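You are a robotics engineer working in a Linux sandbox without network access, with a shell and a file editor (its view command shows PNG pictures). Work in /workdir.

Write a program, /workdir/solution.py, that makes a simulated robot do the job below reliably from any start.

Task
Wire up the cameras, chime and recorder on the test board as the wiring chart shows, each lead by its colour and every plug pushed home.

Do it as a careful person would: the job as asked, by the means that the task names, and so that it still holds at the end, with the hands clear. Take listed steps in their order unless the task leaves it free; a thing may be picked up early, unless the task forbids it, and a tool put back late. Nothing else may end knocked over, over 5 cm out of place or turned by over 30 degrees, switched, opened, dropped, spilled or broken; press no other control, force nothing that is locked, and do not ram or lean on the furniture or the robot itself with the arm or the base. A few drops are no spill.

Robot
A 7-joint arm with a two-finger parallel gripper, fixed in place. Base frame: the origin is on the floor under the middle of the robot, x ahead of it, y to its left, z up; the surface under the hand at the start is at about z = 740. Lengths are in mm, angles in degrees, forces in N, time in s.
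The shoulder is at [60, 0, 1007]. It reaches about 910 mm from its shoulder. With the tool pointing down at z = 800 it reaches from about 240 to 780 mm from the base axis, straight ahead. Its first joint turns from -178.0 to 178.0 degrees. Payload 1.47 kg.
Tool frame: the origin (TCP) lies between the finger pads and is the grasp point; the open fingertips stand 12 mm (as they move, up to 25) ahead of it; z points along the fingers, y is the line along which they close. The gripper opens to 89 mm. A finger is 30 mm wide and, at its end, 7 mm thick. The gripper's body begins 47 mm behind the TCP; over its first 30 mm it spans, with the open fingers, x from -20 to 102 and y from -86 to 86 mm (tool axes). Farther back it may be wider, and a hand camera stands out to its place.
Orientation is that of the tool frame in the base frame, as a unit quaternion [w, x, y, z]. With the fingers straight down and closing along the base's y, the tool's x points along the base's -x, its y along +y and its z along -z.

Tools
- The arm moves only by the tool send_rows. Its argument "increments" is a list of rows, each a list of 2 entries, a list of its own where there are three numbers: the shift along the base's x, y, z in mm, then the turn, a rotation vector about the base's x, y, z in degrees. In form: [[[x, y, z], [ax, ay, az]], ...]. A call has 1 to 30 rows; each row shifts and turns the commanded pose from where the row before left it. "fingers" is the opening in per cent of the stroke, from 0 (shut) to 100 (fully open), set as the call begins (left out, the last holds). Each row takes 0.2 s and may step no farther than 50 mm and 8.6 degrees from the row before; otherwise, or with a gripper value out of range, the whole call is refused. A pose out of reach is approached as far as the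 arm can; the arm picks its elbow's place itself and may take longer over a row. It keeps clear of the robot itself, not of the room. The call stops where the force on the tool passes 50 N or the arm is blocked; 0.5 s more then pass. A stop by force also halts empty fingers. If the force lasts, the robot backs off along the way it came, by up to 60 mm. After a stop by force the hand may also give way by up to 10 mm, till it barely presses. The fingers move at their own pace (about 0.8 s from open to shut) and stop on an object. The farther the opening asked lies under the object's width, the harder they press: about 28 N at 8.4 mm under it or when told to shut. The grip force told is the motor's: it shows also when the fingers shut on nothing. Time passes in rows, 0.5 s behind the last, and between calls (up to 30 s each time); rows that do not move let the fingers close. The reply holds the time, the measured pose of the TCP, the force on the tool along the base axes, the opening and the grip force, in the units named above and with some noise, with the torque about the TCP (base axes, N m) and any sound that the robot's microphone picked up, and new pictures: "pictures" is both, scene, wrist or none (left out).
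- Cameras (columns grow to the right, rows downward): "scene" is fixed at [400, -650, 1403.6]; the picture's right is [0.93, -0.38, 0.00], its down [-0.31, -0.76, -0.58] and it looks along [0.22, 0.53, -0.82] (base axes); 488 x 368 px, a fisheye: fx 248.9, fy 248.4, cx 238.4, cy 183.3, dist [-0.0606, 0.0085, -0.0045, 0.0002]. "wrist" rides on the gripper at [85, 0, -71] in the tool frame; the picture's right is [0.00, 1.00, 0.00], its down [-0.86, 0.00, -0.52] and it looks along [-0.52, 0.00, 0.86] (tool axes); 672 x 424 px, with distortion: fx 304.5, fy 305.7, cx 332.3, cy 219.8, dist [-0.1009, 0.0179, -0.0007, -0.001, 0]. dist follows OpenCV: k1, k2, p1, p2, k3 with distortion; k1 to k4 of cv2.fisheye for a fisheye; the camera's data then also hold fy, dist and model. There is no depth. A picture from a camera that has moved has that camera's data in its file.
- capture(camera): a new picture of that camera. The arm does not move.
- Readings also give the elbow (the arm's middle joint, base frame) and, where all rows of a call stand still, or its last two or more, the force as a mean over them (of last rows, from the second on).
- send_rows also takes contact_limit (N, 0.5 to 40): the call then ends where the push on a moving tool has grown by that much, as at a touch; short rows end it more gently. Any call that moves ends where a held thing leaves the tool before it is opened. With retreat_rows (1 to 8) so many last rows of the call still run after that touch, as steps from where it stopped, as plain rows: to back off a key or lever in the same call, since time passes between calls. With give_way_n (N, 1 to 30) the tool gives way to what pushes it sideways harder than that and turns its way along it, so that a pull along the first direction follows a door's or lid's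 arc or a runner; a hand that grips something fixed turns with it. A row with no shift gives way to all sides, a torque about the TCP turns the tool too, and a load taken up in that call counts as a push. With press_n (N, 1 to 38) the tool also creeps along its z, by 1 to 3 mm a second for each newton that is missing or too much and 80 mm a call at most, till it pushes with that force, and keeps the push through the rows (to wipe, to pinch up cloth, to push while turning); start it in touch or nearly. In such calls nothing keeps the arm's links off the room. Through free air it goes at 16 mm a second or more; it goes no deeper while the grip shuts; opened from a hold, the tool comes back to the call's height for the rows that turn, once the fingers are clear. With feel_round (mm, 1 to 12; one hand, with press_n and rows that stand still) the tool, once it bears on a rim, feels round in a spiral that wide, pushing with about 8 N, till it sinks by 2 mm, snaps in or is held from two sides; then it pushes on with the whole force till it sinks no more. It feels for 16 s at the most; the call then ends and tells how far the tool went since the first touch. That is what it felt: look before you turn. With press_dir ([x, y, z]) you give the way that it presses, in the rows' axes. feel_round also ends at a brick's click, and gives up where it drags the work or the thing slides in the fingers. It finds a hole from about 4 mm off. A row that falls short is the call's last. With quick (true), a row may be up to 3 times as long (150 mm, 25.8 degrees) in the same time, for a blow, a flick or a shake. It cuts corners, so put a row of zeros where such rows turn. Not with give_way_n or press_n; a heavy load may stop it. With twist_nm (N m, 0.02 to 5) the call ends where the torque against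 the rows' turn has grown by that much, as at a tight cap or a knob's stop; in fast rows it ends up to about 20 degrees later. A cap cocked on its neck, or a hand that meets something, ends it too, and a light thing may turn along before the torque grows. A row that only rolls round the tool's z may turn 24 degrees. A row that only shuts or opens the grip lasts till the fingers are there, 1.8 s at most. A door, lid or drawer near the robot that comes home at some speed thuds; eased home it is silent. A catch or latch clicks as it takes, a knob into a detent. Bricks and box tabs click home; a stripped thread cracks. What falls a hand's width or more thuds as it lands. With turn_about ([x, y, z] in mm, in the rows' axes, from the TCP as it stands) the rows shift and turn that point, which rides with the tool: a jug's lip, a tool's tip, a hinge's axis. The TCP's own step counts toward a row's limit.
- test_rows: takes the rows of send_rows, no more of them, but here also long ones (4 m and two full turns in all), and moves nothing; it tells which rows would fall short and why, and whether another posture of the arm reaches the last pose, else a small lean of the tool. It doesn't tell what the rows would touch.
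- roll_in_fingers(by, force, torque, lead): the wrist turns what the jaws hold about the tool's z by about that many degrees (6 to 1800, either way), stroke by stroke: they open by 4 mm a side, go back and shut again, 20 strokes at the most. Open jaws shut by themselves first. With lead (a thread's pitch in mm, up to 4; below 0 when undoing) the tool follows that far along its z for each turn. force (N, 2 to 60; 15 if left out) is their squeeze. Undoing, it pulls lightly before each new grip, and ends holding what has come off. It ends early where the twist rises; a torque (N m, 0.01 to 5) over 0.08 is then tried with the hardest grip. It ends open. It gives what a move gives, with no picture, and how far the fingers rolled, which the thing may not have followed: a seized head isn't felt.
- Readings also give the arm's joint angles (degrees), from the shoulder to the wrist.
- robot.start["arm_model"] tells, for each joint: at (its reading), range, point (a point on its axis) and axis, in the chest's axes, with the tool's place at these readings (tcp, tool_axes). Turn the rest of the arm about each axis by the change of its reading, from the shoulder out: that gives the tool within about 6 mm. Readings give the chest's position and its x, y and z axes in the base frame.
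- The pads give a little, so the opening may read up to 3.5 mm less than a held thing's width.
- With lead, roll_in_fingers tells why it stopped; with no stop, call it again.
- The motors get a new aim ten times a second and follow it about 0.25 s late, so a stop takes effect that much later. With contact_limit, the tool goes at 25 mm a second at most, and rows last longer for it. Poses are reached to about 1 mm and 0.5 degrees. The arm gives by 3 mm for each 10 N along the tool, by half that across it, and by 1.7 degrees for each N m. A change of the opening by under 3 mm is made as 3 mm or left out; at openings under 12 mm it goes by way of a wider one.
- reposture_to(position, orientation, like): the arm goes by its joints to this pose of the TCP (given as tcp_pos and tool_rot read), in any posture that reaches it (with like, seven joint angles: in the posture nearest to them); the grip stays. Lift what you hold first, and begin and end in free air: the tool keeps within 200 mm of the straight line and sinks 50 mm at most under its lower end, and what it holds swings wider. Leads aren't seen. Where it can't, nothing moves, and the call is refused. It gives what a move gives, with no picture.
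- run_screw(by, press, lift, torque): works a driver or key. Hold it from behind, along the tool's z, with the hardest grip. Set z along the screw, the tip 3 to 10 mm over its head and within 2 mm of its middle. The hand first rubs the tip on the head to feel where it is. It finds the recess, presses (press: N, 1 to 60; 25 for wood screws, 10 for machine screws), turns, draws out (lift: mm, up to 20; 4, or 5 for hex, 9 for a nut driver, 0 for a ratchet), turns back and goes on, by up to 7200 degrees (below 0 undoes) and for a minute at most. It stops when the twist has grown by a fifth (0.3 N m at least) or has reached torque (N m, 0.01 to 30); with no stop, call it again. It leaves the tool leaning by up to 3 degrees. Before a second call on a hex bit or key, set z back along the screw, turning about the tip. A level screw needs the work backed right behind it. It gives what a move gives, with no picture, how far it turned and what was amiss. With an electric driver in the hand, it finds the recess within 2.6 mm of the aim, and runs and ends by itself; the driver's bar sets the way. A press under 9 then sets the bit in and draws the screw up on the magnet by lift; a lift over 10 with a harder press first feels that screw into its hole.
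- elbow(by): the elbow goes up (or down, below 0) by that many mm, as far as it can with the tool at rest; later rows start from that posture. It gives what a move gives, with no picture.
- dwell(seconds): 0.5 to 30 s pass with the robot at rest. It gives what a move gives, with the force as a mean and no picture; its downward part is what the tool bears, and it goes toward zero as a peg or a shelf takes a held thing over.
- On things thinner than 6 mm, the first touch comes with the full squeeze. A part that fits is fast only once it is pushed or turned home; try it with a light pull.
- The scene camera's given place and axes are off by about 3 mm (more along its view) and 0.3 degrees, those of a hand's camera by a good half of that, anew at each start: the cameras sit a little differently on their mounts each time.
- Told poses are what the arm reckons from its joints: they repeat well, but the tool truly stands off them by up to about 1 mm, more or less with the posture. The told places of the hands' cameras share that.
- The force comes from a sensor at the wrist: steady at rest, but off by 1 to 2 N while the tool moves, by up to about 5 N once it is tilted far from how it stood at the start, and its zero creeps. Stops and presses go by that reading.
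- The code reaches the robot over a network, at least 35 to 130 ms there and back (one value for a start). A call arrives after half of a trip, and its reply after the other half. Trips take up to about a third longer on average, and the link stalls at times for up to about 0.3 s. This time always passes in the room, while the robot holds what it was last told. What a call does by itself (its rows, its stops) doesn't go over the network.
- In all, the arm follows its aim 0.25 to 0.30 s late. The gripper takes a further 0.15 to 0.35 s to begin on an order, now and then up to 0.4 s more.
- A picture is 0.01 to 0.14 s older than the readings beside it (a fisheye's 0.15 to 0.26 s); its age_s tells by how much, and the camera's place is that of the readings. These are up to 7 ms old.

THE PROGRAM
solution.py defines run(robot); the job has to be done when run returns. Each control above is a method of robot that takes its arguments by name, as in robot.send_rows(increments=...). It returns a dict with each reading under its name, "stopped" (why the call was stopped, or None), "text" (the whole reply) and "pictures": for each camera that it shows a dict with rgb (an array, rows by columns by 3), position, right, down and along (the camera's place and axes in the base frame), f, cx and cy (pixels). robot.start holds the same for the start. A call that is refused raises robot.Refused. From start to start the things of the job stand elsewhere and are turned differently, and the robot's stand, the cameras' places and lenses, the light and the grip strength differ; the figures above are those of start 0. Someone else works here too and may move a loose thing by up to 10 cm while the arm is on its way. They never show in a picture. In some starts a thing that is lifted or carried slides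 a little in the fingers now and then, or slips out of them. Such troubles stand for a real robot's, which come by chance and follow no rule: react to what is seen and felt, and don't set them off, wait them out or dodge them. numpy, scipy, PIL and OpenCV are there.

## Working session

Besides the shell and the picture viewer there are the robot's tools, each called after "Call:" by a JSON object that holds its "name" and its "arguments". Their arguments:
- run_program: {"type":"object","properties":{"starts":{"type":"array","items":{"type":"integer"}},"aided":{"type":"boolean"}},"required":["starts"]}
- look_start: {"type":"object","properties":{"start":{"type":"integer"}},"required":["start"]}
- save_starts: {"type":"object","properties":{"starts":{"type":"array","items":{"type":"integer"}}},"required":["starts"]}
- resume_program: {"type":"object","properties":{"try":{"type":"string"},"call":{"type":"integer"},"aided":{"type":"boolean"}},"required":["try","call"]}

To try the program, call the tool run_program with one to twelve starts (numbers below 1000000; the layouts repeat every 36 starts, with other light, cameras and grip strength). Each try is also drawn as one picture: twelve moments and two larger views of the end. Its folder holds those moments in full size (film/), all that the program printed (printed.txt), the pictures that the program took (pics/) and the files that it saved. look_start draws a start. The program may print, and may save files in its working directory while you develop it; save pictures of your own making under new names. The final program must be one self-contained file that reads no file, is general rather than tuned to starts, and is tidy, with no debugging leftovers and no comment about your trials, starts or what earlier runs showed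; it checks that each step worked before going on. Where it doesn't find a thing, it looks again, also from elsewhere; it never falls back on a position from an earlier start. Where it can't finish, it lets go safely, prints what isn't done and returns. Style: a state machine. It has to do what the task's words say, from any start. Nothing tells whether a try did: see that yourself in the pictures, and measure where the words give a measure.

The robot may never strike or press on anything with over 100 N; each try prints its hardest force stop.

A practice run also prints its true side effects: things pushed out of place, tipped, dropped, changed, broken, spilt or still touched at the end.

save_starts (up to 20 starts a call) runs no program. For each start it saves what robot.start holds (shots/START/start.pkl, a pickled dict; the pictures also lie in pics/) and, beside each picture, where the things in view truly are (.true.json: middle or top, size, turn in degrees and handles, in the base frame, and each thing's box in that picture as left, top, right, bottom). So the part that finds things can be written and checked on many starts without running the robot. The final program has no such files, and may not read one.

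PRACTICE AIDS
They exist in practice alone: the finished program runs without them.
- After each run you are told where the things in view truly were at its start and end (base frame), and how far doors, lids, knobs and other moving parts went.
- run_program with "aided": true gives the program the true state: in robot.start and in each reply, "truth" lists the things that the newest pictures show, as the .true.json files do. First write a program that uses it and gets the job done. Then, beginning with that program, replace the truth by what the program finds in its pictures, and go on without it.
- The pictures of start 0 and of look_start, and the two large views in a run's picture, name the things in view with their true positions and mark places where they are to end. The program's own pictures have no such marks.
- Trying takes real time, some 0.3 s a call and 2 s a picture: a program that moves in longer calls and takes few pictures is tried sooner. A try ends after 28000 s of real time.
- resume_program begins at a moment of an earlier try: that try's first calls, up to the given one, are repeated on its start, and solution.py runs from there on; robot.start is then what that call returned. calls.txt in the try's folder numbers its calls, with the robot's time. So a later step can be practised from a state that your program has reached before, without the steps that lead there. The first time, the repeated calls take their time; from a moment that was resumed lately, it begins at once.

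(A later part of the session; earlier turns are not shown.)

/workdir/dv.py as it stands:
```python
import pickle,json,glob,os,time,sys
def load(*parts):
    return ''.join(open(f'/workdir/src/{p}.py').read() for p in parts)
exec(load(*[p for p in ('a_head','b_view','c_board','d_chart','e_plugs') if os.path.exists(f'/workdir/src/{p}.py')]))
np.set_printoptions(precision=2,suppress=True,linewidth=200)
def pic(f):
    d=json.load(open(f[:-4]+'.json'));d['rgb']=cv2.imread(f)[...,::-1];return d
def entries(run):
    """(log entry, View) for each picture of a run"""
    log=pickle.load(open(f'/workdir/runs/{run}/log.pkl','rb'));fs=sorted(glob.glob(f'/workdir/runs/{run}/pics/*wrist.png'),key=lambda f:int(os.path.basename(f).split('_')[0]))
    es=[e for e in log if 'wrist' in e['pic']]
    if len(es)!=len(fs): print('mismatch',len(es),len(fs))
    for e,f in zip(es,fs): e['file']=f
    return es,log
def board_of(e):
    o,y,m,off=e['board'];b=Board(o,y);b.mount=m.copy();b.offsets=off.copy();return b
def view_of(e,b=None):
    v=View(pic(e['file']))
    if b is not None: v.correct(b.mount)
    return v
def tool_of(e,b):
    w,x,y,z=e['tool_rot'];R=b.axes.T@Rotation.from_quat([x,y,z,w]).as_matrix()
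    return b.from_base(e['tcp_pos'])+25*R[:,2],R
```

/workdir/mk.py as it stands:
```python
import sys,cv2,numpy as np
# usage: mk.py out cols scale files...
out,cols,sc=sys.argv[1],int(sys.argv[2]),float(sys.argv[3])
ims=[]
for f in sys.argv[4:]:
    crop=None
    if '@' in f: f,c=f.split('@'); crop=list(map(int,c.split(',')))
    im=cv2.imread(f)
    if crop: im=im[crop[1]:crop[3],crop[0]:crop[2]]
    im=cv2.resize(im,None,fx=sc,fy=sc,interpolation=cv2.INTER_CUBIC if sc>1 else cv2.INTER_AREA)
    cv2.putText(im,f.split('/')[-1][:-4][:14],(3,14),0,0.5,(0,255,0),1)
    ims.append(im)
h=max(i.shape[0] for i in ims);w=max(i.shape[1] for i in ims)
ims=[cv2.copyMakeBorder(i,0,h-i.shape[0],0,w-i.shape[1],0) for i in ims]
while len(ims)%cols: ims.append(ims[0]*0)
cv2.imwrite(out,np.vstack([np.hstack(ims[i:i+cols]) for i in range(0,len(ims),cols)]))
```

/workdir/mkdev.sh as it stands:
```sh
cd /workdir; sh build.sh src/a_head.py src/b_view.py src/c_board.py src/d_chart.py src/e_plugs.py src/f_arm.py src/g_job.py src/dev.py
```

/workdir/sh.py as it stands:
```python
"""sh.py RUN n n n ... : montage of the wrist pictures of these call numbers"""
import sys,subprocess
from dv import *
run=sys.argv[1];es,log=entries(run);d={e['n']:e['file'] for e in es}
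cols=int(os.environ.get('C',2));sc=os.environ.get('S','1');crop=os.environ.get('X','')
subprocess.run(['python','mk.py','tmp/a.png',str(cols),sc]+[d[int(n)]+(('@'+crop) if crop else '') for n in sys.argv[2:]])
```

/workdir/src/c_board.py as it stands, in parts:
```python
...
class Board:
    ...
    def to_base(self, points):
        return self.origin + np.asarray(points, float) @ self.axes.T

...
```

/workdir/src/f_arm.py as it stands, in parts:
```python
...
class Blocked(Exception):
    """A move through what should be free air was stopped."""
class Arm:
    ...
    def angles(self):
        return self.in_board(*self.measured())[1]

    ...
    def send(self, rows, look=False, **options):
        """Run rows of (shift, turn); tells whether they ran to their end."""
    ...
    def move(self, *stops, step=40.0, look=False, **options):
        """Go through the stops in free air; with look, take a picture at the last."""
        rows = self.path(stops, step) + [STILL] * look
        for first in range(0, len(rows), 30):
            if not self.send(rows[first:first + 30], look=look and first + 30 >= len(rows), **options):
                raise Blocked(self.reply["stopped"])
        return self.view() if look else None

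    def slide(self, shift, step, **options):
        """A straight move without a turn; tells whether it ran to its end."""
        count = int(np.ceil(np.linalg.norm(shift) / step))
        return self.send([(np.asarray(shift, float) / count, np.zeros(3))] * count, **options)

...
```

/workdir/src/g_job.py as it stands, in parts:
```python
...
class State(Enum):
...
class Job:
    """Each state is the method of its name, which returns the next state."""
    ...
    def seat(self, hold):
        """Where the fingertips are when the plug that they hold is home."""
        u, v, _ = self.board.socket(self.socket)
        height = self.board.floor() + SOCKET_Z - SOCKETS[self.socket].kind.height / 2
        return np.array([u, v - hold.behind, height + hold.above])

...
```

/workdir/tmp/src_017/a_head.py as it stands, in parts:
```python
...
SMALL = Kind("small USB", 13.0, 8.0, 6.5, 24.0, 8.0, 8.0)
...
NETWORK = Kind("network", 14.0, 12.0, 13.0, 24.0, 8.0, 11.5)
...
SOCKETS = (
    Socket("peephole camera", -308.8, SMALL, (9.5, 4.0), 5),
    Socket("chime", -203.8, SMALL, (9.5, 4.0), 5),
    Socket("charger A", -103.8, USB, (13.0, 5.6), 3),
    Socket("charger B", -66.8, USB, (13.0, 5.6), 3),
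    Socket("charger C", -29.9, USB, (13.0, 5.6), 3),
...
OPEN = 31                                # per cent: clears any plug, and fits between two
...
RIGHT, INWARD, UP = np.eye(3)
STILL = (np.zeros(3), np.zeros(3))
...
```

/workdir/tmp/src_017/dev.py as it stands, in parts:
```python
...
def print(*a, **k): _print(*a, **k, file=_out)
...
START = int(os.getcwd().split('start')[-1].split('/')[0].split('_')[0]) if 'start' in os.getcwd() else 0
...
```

```bash
cd /workdir && cat > src/variants.py <<'E'
STARTS = [0, 2, 4, 22, 3, 10, 16, 32, 35, 25, 24, 17]
IDX = STARTS.index(START)
DROPS = {0: (0.5, {3, 0, 4, 5, 2}), 1: (0.5, {1, 6, 9, 7, 8}), 2: (0.0, set(range(10))), 3: (1.0, {3, 5, 6, 9}),
         4: (1.0, {0, 4, 2, 7, 8}), 5: (2.0, {3, 5, 9, 1}), 6: (2.0, {0, 4, 6, 8, 7})}
print('VARIANT', IDX); _print('variant', IDX)
class DevJob(Job):
    faulted = set()
    def once(self, key):
        new = key not in self.faulted; self.faulted.add(key)
        if new: print('FAULT', key)
        return new
    def insert(self):
        arm, s = self.arm, self.socket
        if IDX in DROPS and s in DROPS[IDX][1] and self.once(('drop', s)):
            f = DROPS[IDX][0]; seat = self.seat(self.hold); angles = np.array([90, self.hold.tilt])
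            way_point = np.array([seat[0], -100, seat[2] + 10]); g = min(f, 1)
            if f: arm.move((arm.tip + g * (way_point - arm.tip), arm.angles[:2] + g * (angles - arm.angles[:2])), step=25)
            if f > 1: arm.move((seat - (SOCKETS[s].kind.nose + 6) * INWARD, angles), step=10)
            arm.send([STILL] * 4, fingers=OPEN, look=True)
            raise Blocked('injected drop')
        if IDX == 7 and s in (3, 0, 6, 4, 5, 9) and self.once(('height', s)):
            self.hold = self.hold._replace(above=self.hold.above + {3: 3, 0: 3, 6: 6, 4: -3, 5: -6, 9: -3}[s])
        if IDX == 7 and s in (2, 7) and self.once(('along', s)):
            self.hold = self.hold._replace(behind=self.hold.behind + {2: -6, 7: 6}[s])
        if IDX == 8 and len(self.wired) == 7 and self.once('board2'):
            self.board.origin = self.board.to_base([-30, 10, 0])
        return Job.insert(self)
    def search(self):
        if IDX == 8 and len(self.wired) == 4 and self.once('board1'):
            self.board.origin = self.board.to_base([40, 25, 0])
        return Job.search(self)
    def push(self, feel):
        if IDX == 9 and self.socket in (3, 0, 5, 6, 9) and self.once(('short', self.socket)):
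            self.arm.slide(8 * INWARD if SOCKETS[self.socket].kind is not SMALL else 6.5 * INWARD, 1, contact_limit=10)
            return True
        return Job.push(self, feel)
    def choose(self, colours):
        if IDX != 10: return Job.choose(self, colours)
        plugs = [(colour, plug) for colour in colours for plug in self.loose[colour]]
        return max(plugs, key=lambda pair: (pair[0] == self.colour, pair[1].score > 0.78, pair[1].kind is not NETWORK, -pair[1].middle[1]))
    def grasp(self):
        if IDX == 11 and self.socket in (3, 5, 6, 7) and self.once(('nudge', self.socket)):
            return State.NUDGE
        if IDX == 11 and self.socket in (0, 4, 9, 2) and self.once(('crowded', self.socket)):
            self.scan.crowded = lambda plug: True
        return Job.grasp(self)
E
sh mkdev.sh
```

```text
(no output)
```

Call:
{"name": "run_program", "arguments": {"starts": [0,2,4,22,3,10,16,32,35,25,24,17], "aided": true}}

```text
start 0: the program ran to its end; ended at 1018 s after 349 calls; force stops 0; side effects: none; picture: runs/022_start0/film.png
truly, at the start (base frame, mm): black lead middle [208.0, 534.0, 750.0]; white lead middle [152.0, 478.0, 750.0]; red lead middle [357.0, 330.0, 750.0]; red usb plug middle [290.0, 425.0, 752.0], turned 45.0 degrees; red round plug middle [262.0, 396.0, 753.0], turned 45.0 degrees; blue lead middle [563.0, 183.0, 751.0]; blue network plug middle [494.0, 279.0, 754.0], turned 45.0 degrees; blue network plug middle [466.0, 251.0, 754.0], turned 45.0 degrees; yellow lead middle [506.0, 126.0, 751.0]; yellow network plug middle [437.0, 222.0, 754.0], turned 45.0 degrees; yellow network plug middle [409.0, 194.0, 754.0], turned 45.0 degrees; test board middle [387.0, 406.0, 799.0], turned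 -45.0 degrees; light switch rocker middle [378.0, 802.0, 1193.0], turned to 7.0 degrees (shut -7.0, open 7.0)
truly, at the end (base frame, mm): black lead middle [217.0, 489.0, 751.0]; black usb plug middle [142.0, 563.0, 753.0], turned 20.0 degrees; black small usb plug middle [158.0, 568.0, 752.0], turned 9.0 degrees; white lead middle [308.0, 482.0, 773.0]; white usb plug middle [357.0, 524.0, 786.0], turned -45.0 degrees; white small usb plug middle [286.0, 593.0, 786.0], turned -41.0 degrees; red lead middle [390.0, 358.0, 765.0]; red usb plug middle [409.0, 472.0, 786.0], turned -45.0 degrees; red round plug middle [466.0, 415.0, 786.0], turned -45.0 degrees; blue lead middle [578.0, 251.0, 765.0]; blue network plug middle [502.0, 382.0, 786.0], turned -44.0 degrees; blue network plug middle [661.0, 224.0, 786.0], turned -45.0 degrees; yellow lead middle [546.0, 236.0, 766.0]; yellow network plug middle [534.0, 351.0, 786.0], turned -45.0 degrees; yellow network plug middle [597.0, 288.0, 786.0], turned -45.0 degrees; test board middle [396.0, 415.0, 799.0], turned -45.0 degrees
truly, parts that move: light switch rocker turns from -7 (shut) to 7 (open) degrees: 7 at the start, 7 to 7 on the way, 7 at the end
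variant 0
wired 8 {'find_board': 1, 'hover': 27, 'grasp': 19, 'lay_down': 1, 'reseat': 0, 'resight': 8, 'recover': 7}

start 2: the program ran to its end; ended at 1157 s after 373 calls; force stops 2, the hardest at 50 N; side effects: none; picture: runs/022_start2/film.png
truly, at the start (base frame, mm): black lead middle [278.0, 612.0, 750.0]; black usb plug middle [214.0, 708.0, 752.0], turned 43.0 degrees; black small usb plug middle [185.0, 681.0, 752.0], turned 43.0 degrees; white lead middle [219.0, 557.0, 750.0]; white usb plug middle [155.0, 654.0, 752.0], turned 43.0 degrees; white small usb plug middle [126.0, 626.0, 752.0], turned 43.0 degrees; red lead middle [420.0, 402.0, 750.0]; red usb plug middle [356.0, 499.0, 752.0], turned 43.0 degrees; red round plug middle [327.0, 472.0, 753.0], turned 43.0 degrees; blue lead middle [620.0, 248.0, 751.0]; blue network plug middle [554.0, 347.0, 754.0], turned 43.0 degrees; blue network plug middle [525.0, 319.0, 754.0], turned 43.0 degrees; yellow lead middle [561.0, 193.0, 751.0]; yellow network plug middle [496.0, 292.0, 754.0], turned 43.0 degrees; yellow network plug middle [467.0, 264.0, 754.0], turned 43.0 degrees
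truly, at the end (base frame, mm): black lead middle [345.0, 605.0, 768.0]; black usb plug middle [453.0, 568.0, 786.0], turned -45.0 degrees; black small usb plug middle [282.0, 739.0, 786.0], turned -44.0 degrees; white lead middle [311.0, 505.0, 758.0]; white usb plug middle [427.0, 595.0, 786.0], turned -45.0 degrees; white small usb plug middle [231.0, 614.0, 752.0], turned 11.0 degrees; red lead middle [485.0, 430.0, 766.0]; red usb plug middle [480.0, 543.0, 786.0], turned -45.0 degrees; red round plug middle [537.0, 485.0, 785.0], turned -46.0 degrees; blue lead middle [553.0, 338.0, 760.0]; blue network plug middle [585.0, 429.0, 754.0], turned 7.0 degrees; blue network plug middle [572.0, 453.0, 786.0], turned -45.0 degrees; yellow lead middle [582.0, 203.0, 751.0]; yellow network plug middle [514.0, 301.0, 754.0], turned 46.0 degrees; yellow network plug middle [486.0, 272.0, 754.0], turned 43.0 degrees; test board middle [467.0, 486.0, 799.0], turned -45.0 degrees
variant 1
wired 6 {'find_board': 1, 'hover': 60, 'grasp': 16, 'lay_down': 0, 'reseat': 0, 'resight': 15, 'recover': 15}

start 4: the program ran to its end; ended at 1315 s after 521 calls; force stops 0; side effects: none; picture: runs/022_start4/film.png
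truly, at the start (base frame, mm): black lead middle [366.0, 490.0, 750.0]; black usb plug middle [299.0, 585.0, 752.0], turned 45.0 degrees; black small usb plug middle [271.0, 557.0, 752.0], turned 45.0 degrees; white lead middle [309.0, 434.0, 750.0]; white usb plug middle [243.0, 529.0, 752.0], turned 45.0 degrees; white small usb plug middle [214.0, 500.0, 752.0], turned 45.0 degrees; red lead middle [514.0, 285.0, 750.0]; red usb plug middle [447.0, 380.0, 752.0], turned 45.0 degrees; red round plug middle [419.0, 352.0, 753.0], turned 45.0 degrees; blue lead middle [719.0, 137.0, 751.0]; blue network plug middle [650.0, 233.0, 754.0], turned 45.0 degrees; blue network plug middle [622.0, 205.0, 754.0], turned 45.0 degrees; yellow lead middle [662.0, 80.0, 751.0]; yellow network plug middle [594.0, 177.0, 754.0], turned 45.0 degrees; yellow network plug middle [565.0, 149.0, 754.0], turned 45.0 degrees; test board middle [545.0, 360.0, 799.0], turned -45.0 degrees
truly, at the end (base frame, mm): black lead middle [444.0, 501.0, 768.0]; black usb plug middle [555.0, 465.0, 786.0], turned -46.0 degrees; black small usb plug middle [385.0, 636.0, 786.0], turned -44.0 degrees; white lead middle [418.0, 447.0, 766.0]; white usb plug middle [530.0, 492.0, 786.0], turned -45.0 degrees; white small usb plug middle [459.0, 562.0, 786.0], turned -45.0 degrees; red lead middle [586.0, 328.0, 767.0]; red usb plug middle [583.0, 439.0, 786.0], turned -45.0 degrees; red round plug middle [640.0, 383.0, 786.0], turned -46.0 degrees; blue lead middle [600.0, 220.0, 762.0]; blue network plug middle [654.0, 240.0, 756.0], turned 4.0 degrees; blue network plug middle [676.0, 350.0, 786.0], turned -45.0 degrees; yellow lead middle [713.0, 91.0, 751.0]; yellow network plug middle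 [646.0, 192.0, 754.0], turned 38.0 degrees; yellow network plug middle [640.0, 175.0, 754.0], turned 29.0 degrees; test board middle [569.0, 383.0, 799.0], turned -45.0 degrees
truly, parts that move: light switch rocker turns from -7 (shut) to 7 (open) degrees: 7 at the start, 7 to 7 on the way, 7 at the end
variant 2
wired 7 {'find_board': 2, 'hover': 47, 'grasp': 26, 'lay_down': 6, 'reseat': 0, 'resight': 18, 'recover': 15}

start 22: the program ran to its end; ended at 481 s after 156 calls; force stops 0; side effects: none; picture: runs/022_start22/film.png
truly, at the start (base frame, mm): black lead middle [300.0, 587.0, 750.0]; black usb plug middle [235.0, 683.0, 752.0], turned 44.0 degrees; black small usb plug middle [206.0, 655.0, 752.0], turned 44.0 degrees; white lead middle [243.0, 531.0, 750.0]; white usb plug middle [177.0, 627.0, 752.0], turned 44.0 degrees; white small usb plug middle [149.0, 599.0, 752.0], turned 44.0 degrees; red lead middle [446.0, 380.0, 750.0]; red usb plug middle [381.0, 476.0, 752.0], turned 44.0 degrees; red round plug middle [352.0, 448.0, 753.0], turned 44.0 degrees; blue lead middle [649.0, 229.0, 751.0]; blue network plug middle [582.0, 327.0, 754.0], turned 44.0 degrees; blue network plug middle [553.0, 299.0, 754.0], turned 44.0 degrees; yellow lead middle [591.0, 173.0, 751.0]; yellow network plug middle [524.0, 271.0, 754.0], turned 44.0 degrees; yellow network plug middle [496.0, 243.0, 754.0], turned 44.0 degrees
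truly, at the end (base frame, mm): black lead middle [337.0, 563.0, 766.0]; black usb plug middle [421.0, 484.0, 758.0], turned 134.0 degrees; black small usb plug middle [305.0, 717.0, 786.0], turned -44.0 degrees; white lead middle [253.0, 536.0, 750.0]; white usb plug middle [186.0, 630.0, 752.0], turned 46.0 degrees; white small usb plug middle [158.0, 602.0, 752.0], turned 45.0 degrees; red lead middle [458.0, 387.0, 750.0]; red usb plug middle [392.0, 482.0, 752.0], turned 45.0 degrees; red round plug middle [363.0, 454.0, 754.0], turned 45.0 degrees; blue lead middle [662.0, 239.0, 751.0]; blue network plug middle [594.0, 335.0, 754.0], turned 45.0 degrees; blue network plug middle [566.0, 307.0, 754.0], turned 45.0 degrees; yellow lead middle [605.0, 182.0, 751.0]; yellow network plug middle [537.0, 279.0, 754.0], turned 45.0 degrees; yellow network plug middle [508.0, 250.0, 754.0], turned 46.0 degrees; test board middle [489.0, 463.0, 799.0], turned -45.0 degrees
variant 3
wired 1 {'find_board': 1, 'hover': 80, 'grasp': 2, 'lay_down': 0, 'reseat': 0, 'resight': 1, 'recover': 1}

start 3: the program ran to its end; ended at 872 s after 353 calls; force stops 0; side effects: none; picture: runs/022_start3/film.png
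truly, at the start (base frame, mm): black lead middle [316.0, 507.0, 750.0]; white lead middle [260.0, 451.0, 750.0]; white usb plug middle [193.0, 546.0, 752.0], turned 45.0 degrees; red lead middle [464.0, 301.0, 750.0]; red usb plug middle [398.0, 397.0, 752.0], turned 45.0 degrees; red round plug middle [369.0, 369.0, 753.0], turned 45.0 degrees; blue lead middle [668.0, 152.0, 751.0]; blue network plug middle [600.0, 249.0, 754.0], turned 45.0 degrees; blue network plug middle [572.0, 221.0, 754.0], turned 45.0 degrees; yellow lead middle [611.0, 96.0, 751.0]; yellow network plug middle [543.0, 193.0, 754.0], turned 45.0 degrees; yellow network plug middle [515.0, 165.0, 754.0], turned 45.0 degrees
truly, at the end (base frame, mm): black lead middle [380.0, 501.0, 768.0]; black usb plug middle [487.0, 464.0, 786.0], turned -46.0 degrees; black small usb plug middle [316.0, 635.0, 786.0], turned -45.0 degrees; white lead middle [344.0, 451.0, 765.0]; white usb plug middle [461.0, 490.0, 786.0], turned -45.0 degrees; white small usb plug middle [390.0, 561.0, 786.0], turned -45.0 degrees; red lead middle [492.0, 324.0, 765.0]; red usb plug middle [514.0, 438.0, 786.0], turned -45.0 degrees; red round plug middle [571.0, 381.0, 786.0], turned -45.0 degrees; blue lead middle [686.0, 221.0, 767.0]; blue network plug middle [607.0, 348.0, 786.0], turned -45.0 degrees; blue network plug middle [765.0, 190.0, 786.0], turned -46.0 degrees; yellow lead middle [653.0, 205.0, 767.0]; yellow network plug middle [638.0, 317.0, 786.0], turned -45.0 degrees; yellow network plug middle [702.0, 254.0, 786.0], turned -45.0 degrees; test board middle [501.0, 381.0, 799.0], turned -45.0 degrees
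variant 4
wired 10 {'find_board': 1, 'hover': 24, 'grasp': 20, 'lay_down': 5, 'reseat': 0, 'resight': 10, 'recover': 5}

start 10: the program ran to its end; ended at 1256 s after 414 calls; force stops 0; side effects: none; picture: runs/022_start10/film.png
truly, at the start (base frame, mm): black lead middle [288.0, 510.0, 750.0]; black usb plug middle [222.0, 606.0, 752.0], turned 44.0 degrees; black small usb plug middle [194.0, 578.0, 752.0], turned 44.0 degrees; white lead middle [231.0, 454.0, 750.0]; white usb plug middle [165.0, 550.0, 752.0], turned 44.0 degrees; red lead middle [434.0, 302.0, 750.0]; red usb plug middle [368.0, 399.0, 752.0], turned 44.0 degrees; red round plug middle [339.0, 371.0, 753.0], turned 44.0 degrees; blue lead middle [636.0, 152.0, 751.0]; blue network plug middle [569.0, 249.0, 754.0], turned 44.0 degrees; blue network plug middle [540.0, 221.0, 754.0], turned 44.0 degrees; yellow lead middle [579.0, 96.0, 751.0]; yellow network plug middle [512.0, 194.0, 754.0], turned 44.0 degrees; yellow network plug middle [483.0, 166.0, 754.0], turned 44.0 degrees
truly, at the end (base frame, mm): black lead middle [332.0, 506.0, 762.0]; black usb plug middle [408.0, 450.0, 759.0], turned -74.0 degrees; black small usb plug middle [303.0, 648.0, 786.0], turned -45.0 degrees; white lead middle [340.0, 448.0, 760.0]; white usb plug middle [448.0, 504.0, 786.0], turned -45.0 degrees; white small usb plug middle [371.0, 566.0, 752.0], turned -38.0 degrees; red lead middle [522.0, 344.0, 766.0]; red usb plug middle [501.0, 450.0, 786.0], turned -40.0 degrees; red round plug middle [557.0, 394.0, 786.0], turned -46.0 degrees; blue lead middle [671.0, 232.0, 765.0]; blue network plug middle [593.0, 362.0, 786.0], turned -45.0 degrees; blue network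 plug middle [752.0, 204.0, 786.0], turned -45.0 degrees; yellow lead middle [636.0, 215.0, 767.0]; yellow network plug middle [624.0, 330.0, 786.0], turned -45.0 degrees; yellow network plug middle [688.0, 267.0, 786.0], turned -45.0 degrees; test board middle [487.0, 394.0, 799.0], turned -45.0 degrees
truly, parts that move: light switch rocker turns from -7 (shut) to 7 (open) degrees: 7 at the start, 7 to 7 on the way, 7 at the end
variant 5
wired 8 {'find_board': 1, 'hover': 45, 'grasp': 22, 'lay_down': 2, 'reseat': 0, 'resight': 14, 'recover': 12}

start 16: the program ran to its end; ended at 1188 s after 433 calls; force stops 1, the hardest at 50 N; side effects: none; picture: runs/022_start16/film.png
truly, at the start (base frame, mm): black lead middle [262.0, 618.0, 750.0]; white lead middle [203.0, 563.0, 750.0]; red lead middle [404.0, 408.0, 750.0]; red usb plug middle [340.0, 506.0, 752.0], turned 43.0 degrees; red round plug middle [311.0, 478.0, 753.0], turned 43.0 degrees; blue lead middle [603.0, 254.0, 751.0]; blue network plug middle [538.0, 353.0, 754.0], turned 43.0 degrees; blue network plug middle [509.0, 325.0, 754.0], turned 43.0 degrees; yellow lead middle [545.0, 199.0, 751.0]; yellow network plug middle [480.0, 298.0, 754.0], turned 43.0 degrees; yellow network plug middle [451.0, 271.0, 754.0], turned 43.0 degrees; test board middle [436.0, 483.0, 799.0], turned -47.0 degrees
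truly, at the end (base frame, mm): black lead middle [338.0, 606.0, 760.0]; black usb plug middle [442.0, 579.0, 786.0], turned -45.0 degrees; black small usb plug middle [267.0, 741.0, 752.0], turned -26.0 degrees; white lead middle [304.0, 561.0, 766.0]; white usb plug middle [417.0, 605.0, 786.0], turned -45.0 degrees; white small usb plug middle [346.0, 676.0, 786.0], turned -45.0 degrees; red lead middle [453.0, 440.0, 765.0]; red usb plug middle [469.0, 553.0, 786.0], turned -45.0 degrees; red round plug middle [526.0, 496.0, 786.0], turned -46.0 degrees; blue lead middle [555.0, 318.0, 761.0]; blue network plug middle [630.0, 358.0, 754.0], turned -52.0 degrees; blue network plug middle [562.0, 463.0, 786.0], turned -43.0 degrees; yellow lead middle [534.0, 333.0, 760.0]; yellow network plug middle [648.0, 349.0, 755.0], turned -47.0 degrees; yellow network plug middle [593.0, 433.0, 786.0], turned -45.0 degrees; test board middle [456.0, 496.0, 799.0], turned -45.0 degrees
truly, parts that move: light switch rocker turns from -7 (shut) to 7 (open) degrees: 7 at the start, 7 to 7 on the way, 7 at the end
variant 6
wired 7 {'find_board': 2, 'hover': 33, 'grasp': 24, 'lay_down': 2, 'reseat': 0, 'resight': 8, 'recover': 7}

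start 32: the program ran to its end; ended at 665 s after 277 calls; force stops 0; side effects: none; picture: runs/022_start32/film.png
truly, at the start (base frame, mm): black lead middle [197.0, 625.0, 750.0]; white lead middle [139.0, 570.0, 750.0]; red lead middle [341.0, 417.0, 750.0]; red usb plug middle [276.0, 513.0, 752.0], turned 44.0 degrees; red round plug middle [247.0, 486.0, 753.0], turned 44.0 degrees; blue lead middle [542.0, 265.0, 751.0]; blue network plug middle [476.0, 363.0, 754.0], turned 44.0 degrees; blue network plug middle [447.0, 335.0, 754.0], turned 44.0 degrees; yellow lead middle [485.0, 210.0, 751.0]; yellow network plug middle [418.0, 308.0, 754.0], turned 44.0 degrees; yellow network plug middle [389.0, 280.0, 754.0], turned 44.0 degrees; test board middle [373.0, 492.0, 799.0], turned -46.0 degrees
truly, at the end (base frame, mm): black lead middle [258.0, 617.0, 768.0]; black usb plug middle [369.0, 582.0, 786.0], turned -45.0 degrees; black small usb plug middle [198.0, 752.0, 786.0], turned -43.0 degrees; white lead middle [233.0, 562.0, 766.0]; white usb plug middle [343.0, 608.0, 786.0], turned -45.0 degrees; white small usb plug middle [272.0, 679.0, 786.0], turned -45.0 degrees; red lead middle [402.0, 444.0, 766.0]; red usb plug middle [396.0, 556.0, 786.0], turned -45.0 degrees; red round plug middle [453.0, 499.0, 786.0], turned -46.0 degrees; blue lead middle [567.0, 338.0, 764.0]; blue network plug middle [489.0, 467.0, 786.0], turned -45.0 degrees; blue network plug middle [648.0, 308.0, 786.0], turned -45.0 degrees; yellow lead middle [533.0, 320.0, 766.0]; yellow network plug middle [520.0, 436.0, 786.0], turned -45.0 degrees; yellow network plug middle [584.0, 372.0, 786.0], turned -45.0 degrees; test board middle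 [383.0, 499.0, 799.0], turned -45.0 degrees
variant 7
wired 10 {'find_board': 1, 'hover': 15, 'grasp': 11, 'lay_down': 1, 'reseat': 0, 'resight': 1, 'recover': 1}

start 35: the program ran to its end; ended at 989 s after 374 calls; force stops 0; side effects: none; picture: runs/022_start35/film.png
truly, at the start (base frame, mm): black lead middle [148.0, 505.0, 750.0]; black usb plug middle [80.0, 599.0, 752.0], turned 46.0 degrees; black small usb plug middle [52.0, 571.0, 752.0], turned 46.0 degrees; white lead middle [92.0, 448.0, 750.0]; white usb plug middle [24.0, 542.0, 752.0], turned 46.0 degrees; white small usb plug middle [-4.0, 513.0, 752.0], turned 46.0 degrees; red lead middle [299.0, 302.0, 750.0]; red usb plug middle [231.0, 396.0, 752.0], turned 46.0 degrees; red round plug middle [203.0, 368.0, 753.0], turned 46.0 degrees; blue lead middle [506.0, 157.0, 751.0]; blue network plug middle [436.0, 253.0, 754.0], turned 46.0 degrees; blue network plug middle [408.0, 224.0, 754.0], turned 46.0 degrees; yellow lead middle [450.0, 100.0, 751.0]; yellow network plug middle [380.0, 196.0, 754.0], turned 46.0 degrees; yellow network plug middle [352.0, 167.0, 754.0], turned 46.0 degrees; test board middle [329.0, 378.0, 799.0], turned -44.0 degrees
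truly, at the end (base frame, mm): black lead middle [223.0, 519.0, 768.0]; black usb plug middle [330.0, 480.0, 786.0], turned -45.0 degrees; black small usb plug middle [158.0, 651.0, 786.0], turned -45.0 degrees; white lead middle [191.0, 462.0, 766.0]; white usb plug middle [304.0, 506.0, 786.0], turned -45.0 degrees; white small usb plug middle [233.0, 577.0, 786.0], turned -45.0 degrees; red lead middle [361.0, 342.0, 767.0]; red usb plug middle [356.0, 454.0, 786.0], turned -45.0 degrees; red round plug middle [413.0, 397.0, 786.0], turned -46.0 degrees; blue lead middle [472.0, 240.0, 757.0]; blue network plug middle [449.0, 365.0, 786.0], turned -45.0 degrees; blue network plug middle [430.0, 263.0, 757.0], turned 4.0 degrees; yellow lead middle [459.0, 116.0, 751.0]; yellow network plug middle [390.0, 212.0, 754.0], turned 46.0 degrees; yellow network plug middle [362.0, 184.0, 754.0], turned 45.0 degrees; test board middle [343.0, 397.0, 799.0], turned -45.0 degrees
variant 8
wired 7 {'find_board': 4, 'hover': 18, 'grasp': 15, 'lay_down': 2, 'reseat': 0, 'resight': 9, 'recover': 8}

start 25: the program ran to its end; ended at 664 s after 211 calls; force stops 0; side effects: none; picture: runs/022_start25/film.png
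truly, at the start (base frame, mm): black lead middle [223.0, 523.0, 750.0]; black usb plug middle [154.0, 617.0, 752.0], turned 46.0 degrees; black small usb plug middle [127.0, 588.0, 752.0], turned 46.0 degrees; white lead middle [167.0, 466.0, 750.0]; white usb plug middle [99.0, 560.0, 752.0], turned 46.0 degrees; white small usb plug middle [71.0, 531.0, 752.0], turned 46.0 degrees; red lead middle [374.0, 320.0, 750.0]; red usb plug middle [306.0, 414.0, 752.0], turned 46.0 degrees; red round plug middle [278.0, 386.0, 753.0], turned 46.0 degrees; blue lead middle [581.0, 175.0, 751.0]; blue network plug middle [511.0, 271.0, 754.0], turned 46.0 degrees; blue network plug middle [483.0, 242.0, 754.0], turned 46.0 degrees; yellow lead middle [525.0, 118.0, 751.0]; yellow network plug middle [456.0, 214.0, 754.0], turned 46.0 degrees; yellow network plug middle [428.0, 185.0, 754.0], turned 46.0 degrees; test board middle [404.0, 396.0, 799.0], turned -44.0 degrees
truly, at the end (base frame, mm): black lead middle [262.0, 507.0, 757.0]; black usb plug middle [345.0, 464.0, 759.0], turned -59.0 degrees; black small usb plug middle [218.0, 651.0, 752.0], turned -27.0 degrees; white lead middle [171.0, 475.0, 750.0]; white usb plug middle [103.0, 568.0, 752.0], turned 47.0 degrees; white small usb plug middle [75.0, 540.0, 752.0], turned 47.0 degrees; red lead middle [376.0, 328.0, 750.0]; red usb plug middle [309.0, 423.0, 752.0], turned 45.0 degrees; red round plug middle [281.0, 394.0, 754.0], turned 45.0 degrees; blue lead middle [581.0, 179.0, 751.0]; blue network plug middle [513.0, 276.0, 754.0], turned 45.0 degrees; blue network plug middle [485.0, 248.0, 754.0], turned 45.0 degrees; yellow lead middle [525.0, 123.0, 751.0]; yellow network plug middle [457.0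, 220.0, 754.0], turned 45.0 degrees; yellow network plug middle [428.0, 191.0, 754.0], turned 45.0 degrees; test board middle [407.0, 404.0, 799.0], turned -45.0 degrees
variant 9
wired 0 {'find_board': 1, 'hover': 80, 'grasp': 9, 'lay_down': 0, 'reseat': 0, 'resight': 9, 'recover': 7}

start 24: the program ran to its end; ended at 686 s after 299 calls; force stops 0; side effects: none; picture: runs/022_start24/film.png
truly, at the start (base frame, mm): black lead middle [246.0, 436.0, 750.0]; black usb plug middle [180.0, 532.0, 752.0], turned 44.0 degrees; white lead middle [189.0, 380.0, 750.0]; white usb plug middle [123.0, 476.0, 752.0], turned 44.0 degrees; red lead middle [392.0, 229.0, 750.0]; red usb plug middle [326.0, 325.0, 752.0], turned 44.0 degrees; blue lead middle [594.0, 78.0, 751.0]; blue network plug middle [527.0, 176.0, 754.0], turned 44.0 degrees; blue network plug middle [499.0, 148.0, 754.0], turned 44.0 degrees; yellow lead middle [537.0, 23.0, 751.0]; yellow network plug middle [470.0, 120.0, 754.0], turned 44.0 degrees; yellow network plug middle [441.0, 92.0, 754.0], turned 44.0 degrees
truly, at the end (base frame, mm): black lead middle [314.0, 426.0, 778.0]; black usb plug middle [418.0, 392.0, 786.0], turned -45.0 degrees; black small usb plug middle [247.0, 563.0, 786.0], turned -44.0 degrees; white lead middle [356.0, 390.0, 765.0]; white usb plug middle [391.0, 418.0, 786.0], turned -46.0 degrees; white small usb plug middle [321.0, 489.0, 786.0], turned -45.0 degrees; red lead middle [432.0, 252.0, 765.0]; red usb plug middle [444.0, 366.0, 786.0], turned -44.0 degrees; red round plug middle [501.0, 309.0, 786.0], turned -45.0 degrees; blue lead middle [568.0, 134.0, 763.0]; blue network plug middle [696.0, 118.0, 786.0], turned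 -45.0 degrees; blue network plug middle [537.0, 276.0, 786.0], turned -44.0 degrees; yellow lead middle [574.0, 159.0, 767.0]; yellow network plug middle [632.0, 182.0, 786.0], turned -44.0 degrees; yellow network plug middle [568.0, 245.0, 786.0], turned -46.0 degrees; test board middle [431.0, 309.0, 799.0], turned -45.0 degrees
truly, parts that move: light switch rocker turns from -7 (shut) to 7 (open) degrees: 7 at the start, 7 to 7 on the way, 7 at the end
variant 10
wired 10 {'find_board': 1, 'hover': 18, 'grasp': 15, 'lay_down': 3, 'reseat': 0, 'resight': 4, 'recover': 2}

start 17: the program ran to its end; ended at 643 s after 253 calls; force stops 0; side effects: none; picture: runs/022_start17/film.png
truly, at the start (base frame, mm): black lead middle [325.0, 535.0, 750.0]; black usb plug middle [259.0, 631.0, 752.0], turned 45.0 degrees; black small usb plug middle [231.0, 603.0, 752.0], turned 45.0 degrees; white lead middle [268.0, 479.0, 750.0]; white usb plug middle [202.0, 575.0, 752.0], turned 45.0 degrees; white small usb plug middle [174.0, 547.0, 752.0], turned 45.0 degrees; red lead middle [472.0, 329.0, 750.0]; red usb plug middle [406.0, 425.0, 752.0], turned 45.0 degrees; red round plug middle [378.0, 397.0, 753.0], turned 45.0 degrees; blue lead middle [676.0, 179.0, 751.0]; blue network plug middle [608.0, 277.0, 754.0], turned 45.0 degrees; blue network plug middle [579.0, 249.0, 754.0], turned 45.0 degrees; yellow lead middle [618.0, 123.0, 751.0]; yellow network plug middle [551.0, 221.0, 754.0], turned 45.0 degrees; yellow network plug middle [522.0, 193.0, 754.0], turned 45.0 degrees
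truly, at the end (base frame, mm): black lead middle [401.0, 533.0, 764.0]; black usb plug middle [514.0, 507.0, 786.0], turned -46.0 degrees; black small usb plug middle [344.0, 678.0, 786.0], turned -45.0 degrees; white lead middle [378.0, 488.0, 766.0]; white usb plug middle [488.0, 533.0, 786.0], turned -45.0 degrees; white small usb plug middle [418.0, 604.0, 786.0], turned -45.0 degrees; red lead middle [554.0, 370.0, 767.0]; red usb plug middle [541.0, 481.0, 786.0], turned -45.0 degrees; red round plug middle [598.0, 423.0, 786.0], turned -46.0 degrees; blue lead middle [709.0, 259.0, 765.0]; blue network plug middle [634.0, 391.0, 786.0], turned -44.0 degrees; blue network plug middle [793.0, 234.0, 786.0], turned -45.0 degrees; yellow lead middle [677.0, 245.0, 767.0]; yellow network plug middle [666.0, 361.0, 786.0], turned -45.0 degrees; yellow network plug middle [729.0, 297.0, 786.0], turned -45.0 degrees; test board middle [528.0, 424.0, 799.0], turned -45.0 degrees
variant 11
wired 10 {'find_board': 1, 'hover': 23, 'grasp': 15, 'lay_down': 0, 'reseat': 0, 'resight': 1, 'recover': 1}
```

```bash
cd /workdir; cp src/variants.py tmp/variants022.py; cat > st.sh <<'E'
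# st.sh RUN [from to]: state lines with the last call number
awk -v a=${2:-0} -v b=${3:-9999} '/^#/{n=substr($1,2)+0} /^(==|FAULT|Stopped)/&&n>=a&&n<=b{print n, $0}' /workdir/runs/$1/dev.txt | grep -v 'search -> HOVER' | sed -E "s/np.float64//g; s/ cpu.*//; s/gap=[^ ]* plug=//; s/== //; s/[()']//g; s/ tilt=/ t/" | cut -c1-110
E
sh st.sh 022_start22 40 85; sh st.sh 022_start0 40 150
```

```text
43 grasp -> INSERT black s3 USB, [-331.2, -77.7], 180.0, 0.95 t3
43 FAULT drop, 3
45 Stopped in INSERT: injected drop
47 recover -> RESIGHT black s3 USB, [-331.2, -77.7], 180.0, 0.95 t3
49 resight -> SEARCH black s3 USB, [-331.2, -77.7], 180.0, 0.95 t3
50 hover -> SEARCH black s3 small USB, [-332.6, -117.1], 180.6, 0.93 t3
51 hover -> GRASP black s0 small USB, [-317.8, -116.3], 181.0, 0.95 t3
61 grasp -> INSERT black s0 small USB, [-317.8, -116.3], 181.0, 0.95 t9
69 insert -> CHECK black s0 small USB, [-317.8, -116.3], 181.0, 0.95 t9
71 check -> SEARCH black s0 small USB, [-317.8, -116.3], 181.0, 0.95 t9
77 search -> SEARCH black s0 small USB, [-317.8, -116.3], 181.0, 0.95 t9
78 hover -> SEARCH black s0 small USB, [-61.7, -95.6], 79.6, 0.91 t9
79 hover -> SEARCH black s0 small USB, [-134.9, -80.9], 80.6, 0.61 t9
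80 hover -> SEARCH black s0 USB, [-59.4, -96.5], 81.4, 0.77 t9
81 hover -> SEARCH black s0 small USB, [-135.3, -81.1], 80.8, 0.61 t9
82 hover -> SEARCH black s0 USB, [-59.4, -96.5], 81.4, 0.78 t9
83 hover -> SEARCH black s0 small USB, [-134.7, -81.1], 80.5, 0.61 t9
84 hover -> SEARCH black s0 USB, [-59.7, -96.4], 81.4, 0.76 t9
85 hover -> SEARCH black s0 small USB, [-134.6, -81.1], 80.3, 0.61 t9
42 grasp -> INSERT black s3 USB, [-330.8, -78.9], 181.3, 0.96 t3
42 FAULT drop, 3
44 Stopped in INSERT: injected drop
46 recover -> RESIGHT black s3 USB, [-330.8, -78.9], 181.3, 0.96 t3
48 resight -> SEARCH black s3 USB, [-330.8, -78.9], 181.3, 0.96 t3
49 hover -> GRASP black s0 small USB, [-317.7, -117.5], 183.0, 0.95 t3
55 grasp -> INSERT black s0 small USB, [-317.7, -117.5], 183.0, 0.95 t5
55 FAULT drop, 0
57 Stopped in INSERT: injected drop
59 recover -> RESIGHT black s0 small USB, [-317.7, -117.5], 183.0, 0.95 t5
61 resight -> SEARCH black s0 small USB, [-317.7, -117.5], 183.0, 0.95 t5
67 search -> SEARCH black s0 small USB, [-317.7, -117.5], 183.0, 0.95 t5
68 hover -> GRASP black s3 USB, [-259.5, -67.2], 143.8, 0.96 t5
73 grasp -> LAY_DOWN black s3 USB, [-259.5, -67.2], 143.8, 0.96 t22.0
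77 lay_down -> RESIGHT black s3 USB, [-259.5, -67.2], 143.8, 0.96 t22.0
79 resight -> SEARCH black s3 USB, [-259.5, -67.2], 143.8, 0.96 t22.0
80 hover -> GRASP black s0 small USB, [-321.1, -97.4], 158.7, 0.95 t22.0
85 grasp -> NUDGE black s0 small USB, [-321.1, -97.4], 158.7, 0.95 t22.0
89 nudge -> SEARCH black s0 small USB, [-321.1, -97.4], 158.7, 0.95 t22.0
90 hover -> SEARCH black s0 small USB, [-321.1, -97.4], 158.7, 0.95 t22.0
91 hover -> GRASP black s0 small USB, [-291.3, -112.2], 155.2, 0.73 t22.0
96 grasp -> NUDGE black s0 small USB, [-291.3, -112.2], 155.2, 0.73 t22.0
100 nudge -> SEARCH black s0 small USB, [-291.3, -112.2], 155.2, 0.73 t22.0
101 hover -> SEARCH black s0 small USB, [-291.3, -112.2], 155.2, 0.73 t22.0
107 search -> SEARCH black s0 small USB, [-291.3, -112.2], 155.2, 0.73 t22.0
113 search -> SEARCH black s0 small USB, [-291.3, -112.2], 155.2, 0.73 t22.0
119 search -> SEARCH black s0 small USB, [-291.3, -112.2], 155.2, 0.73 t22.0
120 hover -> GRASP red s4 USB, [-75.7, -119.0], 181.2, 0.96 t22.0
126 grasp -> INSERT red s4 USB, [-75.7, -119.0], 181.2, 0.96 t3
126 FAULT drop, 4
128 Stopped in INSERT: injected drop
130 recover -> RESIGHT red s4 USB, [-75.7, -119.0], 181.2, 0.96 t3
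132 resight -> SEARCH red s4 USB, [-75.7, -119.0], 181.2, 0.96 t3
133 hover -> GRASP red s5 round, [-80.8, -157.1], 180.0, 0.96 t3
139 grasp -> INSERT red s5 round, [-80.8, -157.1], 180.0, 0.96 t3
139 FAULT drop, 5
141 Stopped in INSERT: injected drop
143 recover -> RESIGHT red s5 round, [-80.8, -157.1], 180.0, 0.96 t3
145 resight -> SEARCH red s5 round, [-80.8, -157.1], 180.0, 0.96 t3
146 hover -> GRASP red s4 USB, [-65.6, -98.9], 155.5, 0.96 t3
```

```bash
cd /workdir && C=3 S=0.8 python sh.py 022_start22 45 78 79 && cp tmp/a.png tmp/b.png && C=3 S=0.8 python sh.py 022_start0 68 80 91 && python mk.py tmp/c.png 1 1 tmp/b.png tmp/a.png; cat tr.py; python - <<'E'
import pickle
log=pickle.load(open('/workdir/runs/022_start22/log.pkl','rb'))
for e in log:
    if e['n']==78:
        print([t for t in e['truth'] if t['name']=='black usb plug'])
E
```

```text
"""tr.py RUN 'name' : truth of a plug along a run"""
import sys
from dv import *
log=pickle.load(open(f'runs/{sys.argv[1]}/log.pkl','rb'));last=None
for e in log:
    if e['pic'] and 'board' in e and e['n']>31:
        b=board_of(e);r=[(b.from_base(t['centre']).round(0).tolist(),round(t['yaw']-b.yaw),t.get('tilt')) for t in e.get('truth') or [] if sys.argv[2] in t['name']]
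        if r and r!=last: print(e['n'],e['tag'][0],e['lead'],r);last=r
[{'name': 'black usb plug', 'centre': [421.0, 484.0, 758.0], 'size': [16.0, 9.0, 43.0], 'yaw': 134.0, 'tilt': 86, 'foot_top_z': [747.0, 769.0]}]
```

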